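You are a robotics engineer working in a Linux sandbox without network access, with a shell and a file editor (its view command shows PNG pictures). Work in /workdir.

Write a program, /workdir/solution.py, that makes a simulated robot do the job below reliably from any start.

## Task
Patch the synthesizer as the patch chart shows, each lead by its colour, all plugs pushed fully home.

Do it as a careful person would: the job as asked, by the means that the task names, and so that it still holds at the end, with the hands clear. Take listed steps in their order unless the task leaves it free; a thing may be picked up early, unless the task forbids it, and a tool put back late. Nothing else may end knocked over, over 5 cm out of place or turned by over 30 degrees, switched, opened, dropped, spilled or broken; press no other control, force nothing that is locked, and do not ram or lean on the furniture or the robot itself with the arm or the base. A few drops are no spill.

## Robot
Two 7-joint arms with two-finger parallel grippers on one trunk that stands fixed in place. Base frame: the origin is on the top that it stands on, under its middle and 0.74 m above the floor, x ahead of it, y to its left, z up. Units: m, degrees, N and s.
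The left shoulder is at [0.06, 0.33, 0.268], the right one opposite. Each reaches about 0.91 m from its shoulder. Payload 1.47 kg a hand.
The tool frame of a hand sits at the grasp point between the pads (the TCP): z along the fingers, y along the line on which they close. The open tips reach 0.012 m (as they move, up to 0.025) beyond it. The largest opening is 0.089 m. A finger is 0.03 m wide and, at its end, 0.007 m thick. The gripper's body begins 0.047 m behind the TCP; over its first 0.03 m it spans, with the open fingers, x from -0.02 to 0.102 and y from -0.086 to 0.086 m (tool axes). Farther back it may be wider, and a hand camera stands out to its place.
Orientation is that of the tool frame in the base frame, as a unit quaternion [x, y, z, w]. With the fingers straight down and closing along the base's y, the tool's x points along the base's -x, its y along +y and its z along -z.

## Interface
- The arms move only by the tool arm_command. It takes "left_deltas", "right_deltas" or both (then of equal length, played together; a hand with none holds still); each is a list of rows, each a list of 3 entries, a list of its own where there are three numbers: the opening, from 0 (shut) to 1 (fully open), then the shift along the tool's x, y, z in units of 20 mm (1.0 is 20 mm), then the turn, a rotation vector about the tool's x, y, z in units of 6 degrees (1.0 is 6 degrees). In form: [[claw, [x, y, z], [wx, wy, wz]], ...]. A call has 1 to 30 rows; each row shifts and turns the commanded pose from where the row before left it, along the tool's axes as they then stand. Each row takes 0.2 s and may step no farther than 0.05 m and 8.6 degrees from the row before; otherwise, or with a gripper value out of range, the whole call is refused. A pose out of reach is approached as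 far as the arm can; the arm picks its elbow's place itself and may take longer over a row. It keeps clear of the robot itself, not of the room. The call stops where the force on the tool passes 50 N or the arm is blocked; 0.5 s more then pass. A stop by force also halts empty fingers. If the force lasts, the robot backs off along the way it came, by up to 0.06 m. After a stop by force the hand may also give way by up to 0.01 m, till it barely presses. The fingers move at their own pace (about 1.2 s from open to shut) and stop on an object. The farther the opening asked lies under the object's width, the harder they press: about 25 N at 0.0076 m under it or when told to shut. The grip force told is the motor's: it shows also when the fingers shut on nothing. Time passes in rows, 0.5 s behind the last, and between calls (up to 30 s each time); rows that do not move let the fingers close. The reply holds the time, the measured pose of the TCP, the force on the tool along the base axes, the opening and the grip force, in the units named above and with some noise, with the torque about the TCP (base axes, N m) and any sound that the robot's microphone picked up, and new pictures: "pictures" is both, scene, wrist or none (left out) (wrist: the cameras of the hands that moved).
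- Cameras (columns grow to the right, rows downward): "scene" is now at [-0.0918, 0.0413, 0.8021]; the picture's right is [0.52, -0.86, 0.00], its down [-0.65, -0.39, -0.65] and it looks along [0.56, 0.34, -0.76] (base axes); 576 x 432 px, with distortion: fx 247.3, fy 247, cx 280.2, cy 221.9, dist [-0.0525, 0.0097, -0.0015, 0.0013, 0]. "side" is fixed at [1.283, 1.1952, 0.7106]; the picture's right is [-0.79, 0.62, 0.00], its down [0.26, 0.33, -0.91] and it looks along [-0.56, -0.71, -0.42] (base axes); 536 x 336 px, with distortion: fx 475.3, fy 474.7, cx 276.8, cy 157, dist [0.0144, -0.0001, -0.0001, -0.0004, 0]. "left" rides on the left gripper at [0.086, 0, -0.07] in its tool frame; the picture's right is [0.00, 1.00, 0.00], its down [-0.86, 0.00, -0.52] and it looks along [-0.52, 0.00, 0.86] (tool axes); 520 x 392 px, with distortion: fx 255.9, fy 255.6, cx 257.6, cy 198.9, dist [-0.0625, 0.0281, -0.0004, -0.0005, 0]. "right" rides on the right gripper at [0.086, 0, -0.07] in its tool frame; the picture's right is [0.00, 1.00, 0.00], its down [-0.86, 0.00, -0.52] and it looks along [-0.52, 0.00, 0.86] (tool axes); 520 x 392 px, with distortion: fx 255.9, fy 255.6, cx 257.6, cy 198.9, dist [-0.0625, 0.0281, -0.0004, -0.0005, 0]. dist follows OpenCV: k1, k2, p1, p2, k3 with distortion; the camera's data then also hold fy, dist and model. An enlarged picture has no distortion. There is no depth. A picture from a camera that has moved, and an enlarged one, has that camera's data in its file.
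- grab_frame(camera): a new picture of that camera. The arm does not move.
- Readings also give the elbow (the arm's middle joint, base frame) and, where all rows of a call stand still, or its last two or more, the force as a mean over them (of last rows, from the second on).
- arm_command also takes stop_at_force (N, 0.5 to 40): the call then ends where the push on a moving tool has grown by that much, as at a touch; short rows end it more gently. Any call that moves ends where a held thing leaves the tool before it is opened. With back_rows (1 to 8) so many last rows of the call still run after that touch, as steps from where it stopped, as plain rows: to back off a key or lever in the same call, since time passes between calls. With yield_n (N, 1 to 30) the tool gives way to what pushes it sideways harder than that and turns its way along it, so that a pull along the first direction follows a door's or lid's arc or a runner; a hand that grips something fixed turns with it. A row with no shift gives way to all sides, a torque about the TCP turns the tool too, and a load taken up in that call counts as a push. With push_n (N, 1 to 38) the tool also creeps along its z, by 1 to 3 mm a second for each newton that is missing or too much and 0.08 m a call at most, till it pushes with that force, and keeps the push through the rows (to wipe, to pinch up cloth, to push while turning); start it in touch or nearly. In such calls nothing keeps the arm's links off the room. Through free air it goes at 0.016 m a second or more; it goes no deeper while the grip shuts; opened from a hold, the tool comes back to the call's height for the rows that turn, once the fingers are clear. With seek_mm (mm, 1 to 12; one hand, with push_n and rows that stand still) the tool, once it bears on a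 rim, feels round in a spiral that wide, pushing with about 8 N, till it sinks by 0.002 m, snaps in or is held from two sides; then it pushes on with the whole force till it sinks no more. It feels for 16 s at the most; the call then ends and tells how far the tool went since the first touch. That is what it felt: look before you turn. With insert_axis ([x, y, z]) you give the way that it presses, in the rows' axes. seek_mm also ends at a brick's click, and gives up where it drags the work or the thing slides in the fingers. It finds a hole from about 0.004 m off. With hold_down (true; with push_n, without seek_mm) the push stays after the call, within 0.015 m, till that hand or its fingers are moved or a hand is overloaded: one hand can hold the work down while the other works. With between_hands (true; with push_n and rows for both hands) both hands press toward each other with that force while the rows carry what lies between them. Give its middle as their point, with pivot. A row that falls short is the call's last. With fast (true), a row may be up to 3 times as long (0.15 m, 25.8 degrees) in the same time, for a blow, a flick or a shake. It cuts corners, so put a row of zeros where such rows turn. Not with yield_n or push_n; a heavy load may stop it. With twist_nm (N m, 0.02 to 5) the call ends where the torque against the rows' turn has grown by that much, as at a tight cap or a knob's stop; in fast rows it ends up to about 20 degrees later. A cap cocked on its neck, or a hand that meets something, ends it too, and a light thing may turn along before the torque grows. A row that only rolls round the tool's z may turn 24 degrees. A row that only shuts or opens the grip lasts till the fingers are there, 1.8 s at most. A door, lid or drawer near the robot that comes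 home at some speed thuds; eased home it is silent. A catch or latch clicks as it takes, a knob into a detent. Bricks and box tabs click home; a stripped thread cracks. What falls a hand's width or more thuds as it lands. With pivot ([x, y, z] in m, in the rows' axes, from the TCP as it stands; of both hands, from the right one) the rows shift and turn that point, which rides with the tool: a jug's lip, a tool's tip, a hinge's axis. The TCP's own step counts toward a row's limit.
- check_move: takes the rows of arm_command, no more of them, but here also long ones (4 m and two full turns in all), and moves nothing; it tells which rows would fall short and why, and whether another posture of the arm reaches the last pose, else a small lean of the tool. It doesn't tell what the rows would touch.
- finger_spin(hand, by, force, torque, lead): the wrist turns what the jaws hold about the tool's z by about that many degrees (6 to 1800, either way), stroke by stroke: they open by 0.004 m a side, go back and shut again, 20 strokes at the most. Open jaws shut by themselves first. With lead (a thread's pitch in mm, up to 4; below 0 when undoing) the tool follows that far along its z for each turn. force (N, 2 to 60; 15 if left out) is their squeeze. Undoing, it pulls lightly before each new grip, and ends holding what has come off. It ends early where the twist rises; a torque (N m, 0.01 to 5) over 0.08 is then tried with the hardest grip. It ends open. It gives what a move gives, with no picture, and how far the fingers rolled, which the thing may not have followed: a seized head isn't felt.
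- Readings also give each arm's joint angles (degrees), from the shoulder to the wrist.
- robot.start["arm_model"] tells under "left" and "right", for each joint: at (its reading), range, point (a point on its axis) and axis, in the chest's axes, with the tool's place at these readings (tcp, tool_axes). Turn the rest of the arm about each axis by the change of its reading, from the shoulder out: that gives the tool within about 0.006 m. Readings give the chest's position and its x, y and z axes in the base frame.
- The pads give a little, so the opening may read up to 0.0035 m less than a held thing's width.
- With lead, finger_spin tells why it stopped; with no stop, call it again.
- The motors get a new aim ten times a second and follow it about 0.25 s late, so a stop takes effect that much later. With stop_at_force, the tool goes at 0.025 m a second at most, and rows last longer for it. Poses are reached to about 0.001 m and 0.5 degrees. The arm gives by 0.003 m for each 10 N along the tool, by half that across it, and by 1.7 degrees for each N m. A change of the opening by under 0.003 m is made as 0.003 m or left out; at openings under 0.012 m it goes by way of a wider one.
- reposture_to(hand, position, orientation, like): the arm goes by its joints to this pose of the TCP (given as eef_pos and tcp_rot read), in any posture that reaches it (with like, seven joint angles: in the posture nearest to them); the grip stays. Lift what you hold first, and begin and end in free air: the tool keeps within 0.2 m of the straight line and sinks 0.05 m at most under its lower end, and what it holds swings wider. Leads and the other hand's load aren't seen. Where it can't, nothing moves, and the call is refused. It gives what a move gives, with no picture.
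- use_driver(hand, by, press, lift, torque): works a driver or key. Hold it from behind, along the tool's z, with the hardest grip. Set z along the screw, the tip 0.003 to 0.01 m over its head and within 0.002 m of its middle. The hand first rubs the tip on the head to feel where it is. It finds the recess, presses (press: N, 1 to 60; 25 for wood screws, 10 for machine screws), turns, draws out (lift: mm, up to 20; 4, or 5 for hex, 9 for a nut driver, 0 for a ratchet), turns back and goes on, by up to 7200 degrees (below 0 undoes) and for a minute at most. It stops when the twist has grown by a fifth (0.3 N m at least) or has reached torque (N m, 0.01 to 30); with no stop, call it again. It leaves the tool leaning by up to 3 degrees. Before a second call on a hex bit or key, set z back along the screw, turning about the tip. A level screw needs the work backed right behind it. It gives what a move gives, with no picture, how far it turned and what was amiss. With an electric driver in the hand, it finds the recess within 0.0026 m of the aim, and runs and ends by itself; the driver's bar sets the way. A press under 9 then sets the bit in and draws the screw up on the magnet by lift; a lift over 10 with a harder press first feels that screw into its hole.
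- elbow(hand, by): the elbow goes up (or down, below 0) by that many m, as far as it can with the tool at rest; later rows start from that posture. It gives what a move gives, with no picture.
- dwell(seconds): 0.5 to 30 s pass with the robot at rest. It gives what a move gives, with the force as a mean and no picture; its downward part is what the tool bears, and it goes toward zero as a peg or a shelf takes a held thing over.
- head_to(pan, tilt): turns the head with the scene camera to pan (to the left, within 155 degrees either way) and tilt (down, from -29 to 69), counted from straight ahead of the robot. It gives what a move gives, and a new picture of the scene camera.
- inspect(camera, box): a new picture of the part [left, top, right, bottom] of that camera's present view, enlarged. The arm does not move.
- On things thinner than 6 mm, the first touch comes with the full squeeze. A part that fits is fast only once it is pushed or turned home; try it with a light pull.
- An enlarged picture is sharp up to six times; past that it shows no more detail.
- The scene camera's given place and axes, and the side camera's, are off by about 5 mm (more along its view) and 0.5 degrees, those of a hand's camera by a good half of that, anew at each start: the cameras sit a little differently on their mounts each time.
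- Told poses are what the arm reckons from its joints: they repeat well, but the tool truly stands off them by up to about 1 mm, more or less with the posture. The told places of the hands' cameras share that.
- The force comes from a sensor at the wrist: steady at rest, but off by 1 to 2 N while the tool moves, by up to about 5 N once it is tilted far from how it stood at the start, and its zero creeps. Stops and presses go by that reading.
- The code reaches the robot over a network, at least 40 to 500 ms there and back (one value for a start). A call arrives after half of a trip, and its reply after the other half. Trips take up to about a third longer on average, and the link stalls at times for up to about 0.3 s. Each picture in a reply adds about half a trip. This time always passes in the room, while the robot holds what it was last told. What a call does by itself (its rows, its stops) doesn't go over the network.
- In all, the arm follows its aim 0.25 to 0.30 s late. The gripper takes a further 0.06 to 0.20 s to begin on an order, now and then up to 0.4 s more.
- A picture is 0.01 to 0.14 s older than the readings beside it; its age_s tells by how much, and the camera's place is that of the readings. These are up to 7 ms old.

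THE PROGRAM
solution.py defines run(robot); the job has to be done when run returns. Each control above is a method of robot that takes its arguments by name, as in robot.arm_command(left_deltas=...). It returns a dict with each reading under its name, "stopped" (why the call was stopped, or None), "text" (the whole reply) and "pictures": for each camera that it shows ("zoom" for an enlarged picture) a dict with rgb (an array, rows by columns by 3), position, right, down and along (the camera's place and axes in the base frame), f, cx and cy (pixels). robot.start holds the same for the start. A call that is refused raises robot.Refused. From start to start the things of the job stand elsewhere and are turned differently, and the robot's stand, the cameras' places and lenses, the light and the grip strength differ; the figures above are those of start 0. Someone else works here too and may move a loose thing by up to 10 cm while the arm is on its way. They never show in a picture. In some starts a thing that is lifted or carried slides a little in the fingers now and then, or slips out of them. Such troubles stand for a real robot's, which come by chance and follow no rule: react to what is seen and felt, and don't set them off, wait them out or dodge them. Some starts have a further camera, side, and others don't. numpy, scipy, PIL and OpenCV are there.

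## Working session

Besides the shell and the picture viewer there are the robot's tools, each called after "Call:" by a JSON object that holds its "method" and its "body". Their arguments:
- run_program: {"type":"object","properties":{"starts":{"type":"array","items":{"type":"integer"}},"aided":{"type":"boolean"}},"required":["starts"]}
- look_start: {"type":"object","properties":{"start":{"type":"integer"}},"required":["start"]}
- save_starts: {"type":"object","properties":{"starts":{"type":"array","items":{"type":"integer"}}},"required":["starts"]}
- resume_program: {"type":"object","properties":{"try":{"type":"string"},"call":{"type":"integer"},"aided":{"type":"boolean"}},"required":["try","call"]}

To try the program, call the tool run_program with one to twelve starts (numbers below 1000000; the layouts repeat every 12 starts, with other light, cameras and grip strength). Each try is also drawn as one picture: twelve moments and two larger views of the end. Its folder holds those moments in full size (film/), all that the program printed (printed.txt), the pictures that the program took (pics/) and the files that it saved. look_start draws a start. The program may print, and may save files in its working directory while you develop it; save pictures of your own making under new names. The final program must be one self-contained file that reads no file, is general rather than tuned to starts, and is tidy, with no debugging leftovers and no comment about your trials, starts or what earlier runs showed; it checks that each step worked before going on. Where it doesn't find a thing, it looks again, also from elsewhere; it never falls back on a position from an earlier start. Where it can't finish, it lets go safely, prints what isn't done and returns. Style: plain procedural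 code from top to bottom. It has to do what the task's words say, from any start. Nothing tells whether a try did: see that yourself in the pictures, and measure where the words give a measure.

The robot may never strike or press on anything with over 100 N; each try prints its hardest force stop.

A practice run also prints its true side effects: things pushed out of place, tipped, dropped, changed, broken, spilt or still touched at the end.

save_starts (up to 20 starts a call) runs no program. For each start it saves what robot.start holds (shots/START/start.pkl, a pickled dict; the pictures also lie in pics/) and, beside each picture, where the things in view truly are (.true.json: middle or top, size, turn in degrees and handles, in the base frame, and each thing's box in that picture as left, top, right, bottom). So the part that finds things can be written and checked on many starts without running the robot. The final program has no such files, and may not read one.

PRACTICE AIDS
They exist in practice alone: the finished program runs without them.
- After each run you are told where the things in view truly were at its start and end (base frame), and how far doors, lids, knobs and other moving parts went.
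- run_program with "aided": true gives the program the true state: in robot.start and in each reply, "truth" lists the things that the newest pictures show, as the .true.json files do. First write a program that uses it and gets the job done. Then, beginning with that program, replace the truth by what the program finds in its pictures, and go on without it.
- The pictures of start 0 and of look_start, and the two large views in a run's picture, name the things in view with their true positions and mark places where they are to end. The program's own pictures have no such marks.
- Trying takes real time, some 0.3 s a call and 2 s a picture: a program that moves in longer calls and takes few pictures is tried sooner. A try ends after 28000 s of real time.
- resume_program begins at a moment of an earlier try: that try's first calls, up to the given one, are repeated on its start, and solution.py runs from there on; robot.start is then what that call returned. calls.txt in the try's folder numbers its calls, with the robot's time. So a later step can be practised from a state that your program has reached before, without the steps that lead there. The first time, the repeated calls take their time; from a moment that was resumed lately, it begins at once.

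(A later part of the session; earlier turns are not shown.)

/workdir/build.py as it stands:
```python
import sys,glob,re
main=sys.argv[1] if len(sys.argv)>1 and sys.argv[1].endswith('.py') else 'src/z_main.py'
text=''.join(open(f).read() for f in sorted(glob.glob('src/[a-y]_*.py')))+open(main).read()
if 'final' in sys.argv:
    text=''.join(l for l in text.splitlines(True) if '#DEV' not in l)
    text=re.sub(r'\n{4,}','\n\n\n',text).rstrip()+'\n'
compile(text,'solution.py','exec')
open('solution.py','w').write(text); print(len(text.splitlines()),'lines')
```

```bash
cd /workdir && cat src/j_handle.py src/y_dev.py src/z_main.py; cat w/rep.py
```

```text
# ---------------------------------------------------------------- handling plugs

def sight(hand, plug, within):
    """The plug as the hand's camera shows it now, and an enlarged view of it."""
    view = photo(hand)
    found = [other for other in plugs_in(view, plug["colour"], plug["centre"][2]) if is_loose(other, view)]
    found = [other for other in found if np.linalg.norm(other["centre"] - plug["centre"]) < within]
    if not found:
        raise Setback(f"the {plug['colour']} plug is not where it was seen")
    plug = min(found, key=lambda other: np.linalg.norm(other["centre"] - plug["centre"]))
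    return plug, close_up(hand, view, [plug["centre"] + way * 0.035 for way in map(level, range(0, 360, 90))])


def cable_beside(view, plug):
    """Whether a cable lies where the fingertips will go."""
    side = unit(np.cross(UP, plug["axis"]))
    across = np.r_[np.arange(-0.023, -0.0105, 0.001), np.arange(0.011, 0.0235, 0.001)]
    places = grid(plug["centre"] - 0.004 * UP, plug["axis"], side, np.arange(-0.012, 0.022, 0.001), across)
    return sum((sample(view, purity(view, colour), places, -1) > 0.03).sum() for colour in COLOURS) > 15


def aim_at(hand, plug, tilt):
    """Hover over a plug and measure it from two places."""
    for _ in range(3):
        swing(hand, grip_posture(hand, plug, tilt))
        set_grip(hand, GRIP_OPENING)
        guess = plug
        plug, far = sight(hand, guess, 0.025)
        if plug["axis"] @ guess["axis"] > 0.93:
            break
    p, R = grip_pose(plug, tilt)
    glide(hand, p + 0.05 * UP, R)
    plug, near = sight(hand, plug, 0.015)
    plug = fit_plug(plug, [far, near], (1.0, 0.01, 5.0, 6.0))
    crowded = cable_beside(near, plug)
    log("aim", plug["centre"], heading(plug["axis"]), "pitch", np.degrees(plug["axis"][2]), plug["match"], "crowded" * bool(crowded))  #DEV
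    ground = min(LYING_HEIGHTS, key=lambda height: abs(height + 0.001 - plug["centre"][2]))
    if plug["centre"][2] < ground + 0.005:
        plug = dict(plug, axis=level(heading(plug["axis"])))
        for _ in range(2):
            height = ground + max(BARREL_ENDS[1] * abs(plug["axis"][2]), -PIN_TIP * plug["axis"][2] - 0.0038)
            plug["centre"] = at_height(near, project(near, plug["centre"]), height)[0]
            plug = fit_plug(plug, [near], (1.0, 0.00005, 5.0, 4.0))
        log("rest", plug["centre"], heading(plug["axis"]), "pitch", np.degrees(plug["axis"][2]), plug["match"])  #DEV
    if plug["match"] < 0.6:
        raise Setback(f"the {plug['colour']} plug is not seen clearly")
    return dict(plug, lift=max(ground + 0.0025 - plug["centre"][2], 0.0) if crowded else 0.0)


def holds_plug(hand):
    return 0.012 < grip_width(hand) < 0.0155


def look_at_held(hand):
    """Measure how the plug sits in the fingers."""
    held = S["held"]
    if not holds_plug(hand):
        raise Setback(f"the {held['colour']} plug is not in the fingers")
    view = from_tool(enlarged(hand, [170, 205, 346, 337]), *pose(hand))
    S["held"] = fit_plug(held, [view], (0.00001, 0.0002, 0.01, 2.0), sides=False)
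    log("held", S["held"]["centre"] * 1e3, np.degrees(S["held"]["axis"][2]), S["held"]["match"], np.abs(S["held"]["misses"]).max() * 1e3, "was", held["centre"] * 1e3, np.degrees(held["axis"][2]))  #DEV


def sits_well():
    """Whether the held plug is clearly seen to stand out far enough, and straight enough, to be pushed home."""
    centre, axis = S["held"]["centre"], S["held"]["axis"]
    corner = np.array([-FINGER_CORNER[0], 0.0, FINGER_TIP if axis[2] < 0 else -0.01])
    return (S["held"]["match"] > 0.6 and -0.2 < axis[2] < 0.3 and 0.008 < centre[2] < 0.0255
            and 0.001 < (corner - centre) @ axis - COLLAR < 0.016)


def take(hand, plug, p, R):
    """Come down on a plug, shut the fingers and see how it sits."""
    line_up(hand, p + 0.03 * UP, R)
    glide(hand, p, R, step=0.01, stop_at_force=6.0)
    if np.linalg.norm(pose(hand)[0] - p) > 0.004:
        raise Setback(f"the fingers do not get down to the {plug['colour']} plug")
    set_grip(hand, 0.0)
    p, R = pose(hand)
    S["held"] = {"hand": hand, "colour": plug["colour"], "jack": plug.get("jack"),
                 "centre": (plug["centre"] - p) @ R * [1.0, 0.0, 1.0], "axis": unit(plug["axis"] @ R * [1.0, 0.0, 1.0])}
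    look_at_held(hand)


def pick_up(hand, plug, tilt):
    plug = aim_at(hand, plug, tilt)
    p, R = grip_pose(plug, tilt)
    take(hand, plug, p + plug["lift"] * UP, R)


def carry(hand, p, R=None, **options):
    """Move with a plug in the fingers, which must not catch anywhere or be lost."""
    if glide(hand, p, R, **options)["stopped"] or not holds_plug(hand):
        raise Setback(f"the {S['held']['colour']} lead has caught or slipped")


def hang_and_lay(hand, way):
    """Lift the whole lead by the held plug, and let it down along a way, so that the other plug comes to lie."""
    yaw = S["panel"][1]
    start = pose(hand)[0]
    carry(hand, np.r_[start[:2], 0.22], stop_at_force=7.0)
    stations = [np.r_[start[:2], 0.46], way[0]]
    if from_panel(start)[1] < 0.03:
        stations.insert(1, np.array([way[0][0], start[1], 0.48]))
    for station in stations:
        swing(hand, leaning_posture(hand, station, yaw))
        if not holds_plug(hand):
            raise Setback(f"the {S['held']['colour']} lead has slipped")
    call("dwell", seconds=2.0)
    for place in way[1:]:
        carry(hand, *forward(hand, leaning_posture(hand, place, yaw))[:2], step=0.02)


def put_down(hand, near):
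    """Lay the held plug on a clear part of the table near a place, or else where the hand is, and let go."""
    yaw, colour = S["panel"][1], S["held"]["colour"]
    steps = np.arange(-0.12, 0.121, 0.02)
    places = grid(near * [1.0, 1.0, 0.0] + 0.03 * UP, level(yaw + 90.0), level(yaw), steps, steps).reshape(-1, 3)
    places = [place for place in places if 0.09 < from_panel(place)[1] < 0.16]
    for place in sorted(places, key=lambda place: clutter(place, colour) + 4.0 * np.linalg.norm(place - near))[:12]:
        p, R = level_pose(place + PIN_TIP * level(yaw), yaw)
        joints = best_posture(hand, np.r_[p[:2], CARRY_HEIGHT], R, (p, R))
        if joints is not None:
            rise(hand, 0.14)
            swing(hand, joints)
            break
    p = pose(hand)[0]
    glide(hand, np.r_[p[:2], LYING_HEIGHTS[0] + GRIP_DEPTH], step=0.006, stop_at_force=3.0)
    let_go(hand)


def let_go(hand):
    set_grip(hand, max(RELEASE_OPENING, grip_width(hand) + 0.005))
    S["held"] = None
    p, R = pose(hand)
    glide(hand, p - 0.03 * R[:, 2], step=0.01)


# ---------------------------------------------------------------- putting plugs in

def held_tip():
    p, R = pose(S["held"]["hand"])
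    return p + R @ (S["held"]["centre"] + PIN_TIP * S["held"]["axis"])


def depth():
    """How far the held plug's pin has gone past the mouths of the jacks."""
    return -from_panel(held_tip())[1]


def new_track(hand, p, R):
    """A line for a hand to go in on, and what it feels there with no load on it."""
    return {"hand": hand, "p": p, "R": R, "force": force(hand), "torque": torque(hand), "push": 0.0, "snapped": False}


def nudge(track, inward):
    """Step the held plug toward the panel: on its track at first, and as the jack leads it once it is in one.

    A hand that braces the case presses back nearly as hard as the plug is pushed.
    """
    hand, out = track["hand"], level(S["panel"][1])
    p, R = pose(hand)
    load = force(hand) - track["force"]
    shift, spin = 0.6 * (track["p"] - p) + 0.00012 * load, 0.8 * turn_between(R, track["R"])
    if depth() > 0.004:
        arm = p - (held_tip() + 0.5 * depth() * out)
        twist = torque(hand) - track["torque"] + np.cross(arm, load)
        twist = np.clip(twist - (twist @ out) * out, -0.4, 0.4)
        shift, spin = 0.00014 * load + np.cross(np.radians(2.5 * twist), arm), 2.5 * twist @ R
        strain = np.linalg.norm(np.cross(load, out)) / 4.0 + np.linalg.norm(twist) / 0.3
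        inward *= np.clip(1.6 - strain, 0.2, 1.0) if inward > 0 else 1.0
        log("twist", twist, strain)  #DEV
    rows = {hand + "_deltas": [row(hand, (shift - (shift @ out + inward) * out) @ R, spin)]}
    if S["brace"]:
        other = OTHER[hand]
        lack = max(track["push"] + 2500.0 * inward - 4.0, 0.5) - (S["brace"]["force"] - force(other)) @ out
        rows[other + "_deltas"] = [row(other, np.clip(0.0003 * lack, -0.003, 0.002) * out @ pose(other)[1])]
    reply = call("arm_command", **rows)
    track["push"] = (force(hand) - track["force"]) @ out
    track["snapped"] |= "snap" in reply["text"]
    log("push", depth() * 1e3, track["push"], (from_panel(pose(hand)[0]) - from_panel(track["p"]))[::2] * 1e3, (force(hand) - track["force"])[1:], (S["brace"]["force"] - force(OTHER[hand])) @ out if S["brace"] else 0.0, turn_between(track["R"], pose(hand)[1]))  #DEV
    if reply["stopped"]:
        raise Setback("a hand was stopped while the plug went in")


def find_hole(hand, jack, roll):
    """Bring the held plug down before its jack and feel its tip into the hole."""
    sight_panel(hand)
    carry(hand, *jack_pose(jack, roll, 0.014), stop_at_force=5.0)
    for higher in (0.0, 0.003, -0.003):
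        if jack not in jack_sightings(sight_panel(hand), S["panel"]):
            raise Setback(f"jack {jack + 1} is not seen")
        look_at_held(hand)
        if not sits_well():
            raise Setback("the plug has slid in the fingers")
        p, R = jack_pose(jack, roll, 0.008)
        p, out = p + higher * UP, level(S["panel"][1])
        glide(hand, p, R, step=0.01)
        track = new_track(hand, p, R)
        for _ in range(20):
            if track["push"] < 3.5 and depth() < 0.006:
                nudge(track, 0.001 if abs(depth()) < 0.003 else 0.002)
        log("HOLE", jack, hand, roll, higher, "depth", depth() * 1e3, track["push"], (from_panel(pose(hand)[0]) - from_panel(p))[::2] * 1e3)  #DEV
        if depth() < 0.005:
            play(hand, [row(hand)] * 3, push_n=6.0, seek_mm=4.0, insert_axis=[float(v) for v in -out @ R])
            log("SEEK", jack, "depth", depth() * 1e3, (from_panel(pose(hand)[0]) - from_panel(p))[::2] * 1e3, turn_between(R, pose(hand)[1]), force(hand) - track["force"])  #DEV
        if depth() > 0.0055:
            return track
        glide(hand, pose(hand)[0] + (0.014 + depth()) * out, R, step=0.005)
    raise Setback(f"the plug does not enter jack {jack + 1}")


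def brace(hand, jack):
    """Set a hand's shut fingers against the back of the case, behind a jack."""
    found = brace_posture(hand, jack)
    if found is None:
        raise Setback("the back of the case is out of reach")
    p, R, joints = found
    set_grip(hand, 0.0)
    swing(hand, joints)
    glide(hand, p + 0.055 * UP, R)
    S["brace"] = {"hand": hand, "force": force(hand)}
    if glide(hand, p, R, step=0.01, stop_at_force=6.0)["stopped"]:
        raise Setback("the bracing hand has met something")
    touched = glide(hand, p + 0.025 * level(S["panel"][1]), step=0.003, stop_at_force=4.0)["stopped"]
    log("BRACE", jack * PITCH, from_panel(pose(hand)[0]), force(hand))  #DEV
    if not touched:
        raise Setback("the back of the case is not felt")


def unbrace():
    hand, S["brace"] = S["brace"]["hand"], None
    glide(hand, pose(hand)[0] - 0.008 * level(S["panel"][1]))
    rise(hand, 0.19)


def push_home(track, jack):
    """Brace the case, push the plug in till it snaps home, take the load off, let go and look."""
    hand, pin = track["hand"], COLLAR - PIN_TIP
    brace(OTHER[hand], jack)
    for _ in range(60):
        snapped = track["snapped"]
        nudge(track, 0.002 if track["push"] < 5.0 else 0.0012)
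        if snapped or track["push"] > 36.0 or depth() > pin + 0.005:
            break
    log("PUSHED", track["snapped"], (pin - depth()) * 1e3, track["push"])  #DEV
    for _ in range(8):
        if track["push"] > 3.0:
            nudge(track, -0.00022 * track["push"])
    let_go(hand)
    unbrace()
    glide(hand, pose(hand)[0] + 0.035 * UP + 0.02 * level(S["panel"][1]))
    proud = stands_out(hand, jack)
    if track["snapped"] and (proud is None or proud < 0.003) or S["unsure"][jack] and proud is not None and proud < 0.002:
        del S["unsure"][jack]


def stands_out(hand, jack):
    """How far the plug in a jack stands out beyond its seat, as a hand's camera above it shows; or None."""
    view = sight_panel(hand)
    barrel, out = on_panel(jack * PITCH, -COLLAR, JACK_HEIGHT), level(S["panel"][1])
    view = close_up(hand, view, [barrel - 0.02 * out, barrel + 0.05 * out], 15)
    fits = [fit_plug({"colour": S["home"][jack], "centre": barrel + more * out, "axis": out}, [view],
                     (1.0, 0.00005, 5.0, 0.1)) for more in (0.0, 0.007, 0.014, 0.021)]
    plug = max(fits, key=lambda plug: plug["match"])
    log("SEAT", jack, (from_panel(plug["centre"]) - from_panel(barrel)) * 1e3, plug["match"])  #DEV
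    return float((plug["centre"] - barrel) @ out) if plug["match"] > 0.6 else None


def patch(hand, jack):
    """Take the held plug to its jack and push it home."""
    reach = jack_posture(hand, jack)
    if reach is None or not sits_well():
        return put_down(hand, on_panel(jack * PITCH, 0.12, 0.0))
    swing(hand, reach[1])
    track = find_hole(hand, jack, reach[0])
    S["held"]["jack"], S["home"][jack], S["unsure"][jack] = jack, S["held"]["colour"], 0
    push_home(track, jack)


def hover_over(jack):
    """Bring a hand above a jack, the other one being out of the way; which hand it is and its roll."""
    for hand in sorted(HANDS, key=lambda hand: -SIDE[hand] * on_panel(jack * PITCH, 0.0, 0.0)[1]):
        park(OTHER[hand])
        reach = jack_posture(hand, jack)
        if reach is not None:
            swing(hand, reach[1])
            return hand, reach[0]
    raise Setback(f"jack {jack + 1} is out of reach")


def press_again(jack):
    """Take a new grip on a plug that may not be home and push it again; if it has come out, it counts as loose."""
    S["unsure"][jack] += 1
    hand, roll = hover_over(jack)
    set_grip(hand, GRIP_OPENING)
    proud = stands_out(hand, jack)
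    if proud is None:
        colour = S["home"].pop(jack)
        if jack in jack_sightings(photo(hand), S["panel"]):
            del S["unsure"][jack]
        else:
            S["home"][jack] = colour
        raise Setback(f"the plug in jack {jack + 1} is not seen")
    out = level(S["panel"][1])
    set_grip(hand, RELEASE_OPENING)
    take(hand, {"colour": S["home"][jack], "jack": jack, "axis": out,
                "centre": on_panel(jack * PITCH, proud - COLLAR, JACK_HEIGHT)},
         *jack_pose(jack, roll, proud - COLLAR + PIN_TIP))
    push_home(new_track(hand, *pose(hand)), jack)


def log(*a):  #DEV
    with open("log.txt", "a") as f:  #DEV
        print("%6.1f" % S["now"]["time"], *[np.round(v, 4).tolist() if isinstance(v, (np.ndarray, float)) else v for v in a], file=f)  #DEV
def trace(control, arguments, reply):  #DEV
    S["calls"] = S.get("calls", 0) + 1  #DEV
    S["shots"] = S.get("shots", 0) + len(reply.get("pictures", {}))  #DEV
    notes = [l for l in reply.get("text", "").split("\n") if not l.startswith(("left_", "right_", "chest", "head pan", "time", "hardest", "taken")) and "joints allow" not in l]  #DEV
    if reply.get("truth") and "panel" in S and control == "grab_frame":  #DEV
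        with open("truth.txt", "a") as f:  #DEV
            print(S["calls"], [(t["name"].split()[0], *t["centre"]) for t in reply["truth"] if "plug" in t["name"]], file=f)  #DEV
    hand = arguments.get("hand") or ("left" if "left_deltas" in arguments else "right" if "right_deltas" in arguments else None)  #DEV
    if hand:  #DEV
        log("   #%d" % S["calls"], control[:3], hand[0].upper(), reply[hand + "_eef_pos"], [int(v) for v in reply[hand + "_joint angles"]], "F", reply[hand + "_contact_force"], reply[hand + "_grip_width"], reply["stopped"] or "", notes or "")  #DEV
    elif control != "check_move":  #DEV
        log("   #%d" % S["calls"], control, arguments.get("camera", ""), "pic", S["shots"] - 1)  #DEV
# ---------------------------------------------------------------- the job

def prepare():
    for hand in HANDS:
        park(hand)
    learn_chart()
    for hand in HANDS:
        learn_camera(hand)
    learn_panel()


def place_next_plug():
    loose = survey()
    colour = next_lead(loose)
    plugs = loose[colour]
    if all(tries(plug) > 1 for plug in plugs):
        plugs = search(colour)
    if not plugs:
        raise Setback(f"no {colour} plug is in sight")
    job = choose_job(plugs)
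    hand, plug = job["hand"], job["plug"]
    log("JOB", colour, hand, job["jack"], job["tilt"], bend(plug, plugs), plug["centre"], job["way"] and from_panel(job["way"][0]))  #DEV
    S["tried"].append((colour, hand, plug["centre"]))
    pick_up(hand, plug, job["tilt"])
    if job["way"]:
        hang_and_lay(hand, job["way"])
    else:
        carry(hand, np.r_[pose(hand)[0][:2], CARRY_HEIGHT], stop_at_force=7.0)
    patch(hand, job["jack"])
    S["tried"].pop()


def inspect_all():
    """Look at every plug once more and note those that are not in place."""
    for jack in sorted(S["home"]):
        hand = hover_over(jack)[0]
        set_grip(hand, GRIP_OPENING)
        proud = stands_out(hand, jack)
        if proud is None or proud > 0.003:
            S["unsure"].setdefault(jack, 0)


def free_hands():
    """Let go of everything safely and move both arms out of the way."""
    if S["held"]:
        hand = S["held"]["hand"]
        if holds_plug(hand) and S["held"]["jack"] is None:
            if from_panel(held_tip())[1] < 0.015 and pose(hand)[0][2] < 0.1 and abs(from_panel(held_tip())[1]) < 0.03:
                glide(hand, pose(hand)[0] + (0.02 + depth()) * level(S["panel"][1]), step=0.005)
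            put_down(hand, pose(hand)[0])
        else:
            let_go(hand)
    if S["brace"]:
        unbrace()
    for hand in HANDS:
        park(hand)


def attempt(step, *arguments):
    """Carry out a step; after a setback, get the hands free again. Whether the step worked."""
    try:
        step(*arguments)
        return True
    except (Setback, S["robot"].Refused) as setback:
        log("SETBACK", setback)  #DEV
        print("Setback:", setback)
    for _ in range(2):
        try:
            free_hands()
            break
        except (Setback, S["robot"].Refused):
            if S["held"]:
                let_go(S["held"]["hand"])
    return False


def run(robot):
    wake(robot)
    if not any(attempt(prepare) for _ in range(2)):
        print("Not done: no lead is patched.")
        return
    inspected = False
    for _ in range(40):
        doubtful = [jack for jack, presses in S["unsure"].items() if presses < 3]
        if doubtful:
            attempt(press_again, doubtful[0])
        elif any(open_jacks(colour) for colour in COLOURS):
            attempt(place_next_plug)
            inspected = False
        elif not inspected:
            inspected = attempt(inspect_all)
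        else:
            break
    attempt(free_hands)
    photo("scene")  #DEV
    faults = [f"no {colour} plug is in jack {jack + 1}" for colour in COLOURS for jack in open_jacks(colour)]
    faults += [f"the plug in jack {jack + 1} may not be fully home" for jack in S["unsure"]]
    print("Not done: " + "; ".join(faults) + "." if faults else "All leads are patched and every plug is home.")
import sys,re,glob,numpy as np
run=int(sys.argv[1]); starts=sys.argv[2].split(',') if len(sys.argv)>2 else [d.split('start')[1] for d in sorted(glob.glob(f'runs/{run:03d}_start*'))]
num=lambda s:[float(v) for v in re.findall(r'-?\d+\.?\d*(?:e-?\d+)?',s)]
for s in starts:
    print('==',s); line=''; peak=0
    for l in open(f'runs/{run:03d}_start{s}/log.txt'):
        t,key,*rest=l.split(None,2); r=rest[0].strip() if rest else ''
        if key=='JOB':
            if line: print(line)
            w=r.split(); line='%4.0f %s %s%s'%(float(t),w[0][:3],w[1][0],w[2]); peak=0; held=0
        elif key=='aim': n=num(r); line+=' z%.1f p%.0f%s'%(n[2]*1e3,n[4],' CR'*('crowded' in r))
        elif key=='rest': n=num(r); line+='/%.1f'%n[4]
        elif key=='held': n=num(r); line+=' h(%.1f %.1f %.1f)'%(n[0],n[2],n[3])
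        elif key=='HOLE': n=num(r.split('depth')[1]); line+=' H%.1f(%.1f %.1f)'%(n[0],n[2],n[3])
        elif key=='SEEK': n=num(r); line+=' SEEK%.1f(%.1f %.1f)'%(n[1],n[2],n[3])
        elif key=='push': peak=max(peak,num(r)[1])
        elif key=='PUSHED': n=num(r); line+=' %s%.1f pk%.0f'%('snap' if 'True' in r else 'NOSNAP',n[0],peak); peak=0
        elif key=='SEAT': n=num(r); line+=' seat%.1f%s'%(n[2],'' if n[4]>0.8 else '(m%.1f)'%n[4])
        elif key in('SETBACK','SYNTH','NOTE'): line+=' !'+key[:3]+' '+r[:70]
        elif key[0]=='#' and 'stopped' in r and 'as much as was asked' not in r and 'sank' not in r: line+=' !STOP'+key
    print(line)
```

```bash
cd /workdir && python3 build.py && python3 -c "import ast;ast.parse(open('solution.py').read())" && wc -l solution.py
```

```text
1508 lines
1508 solution.py
```

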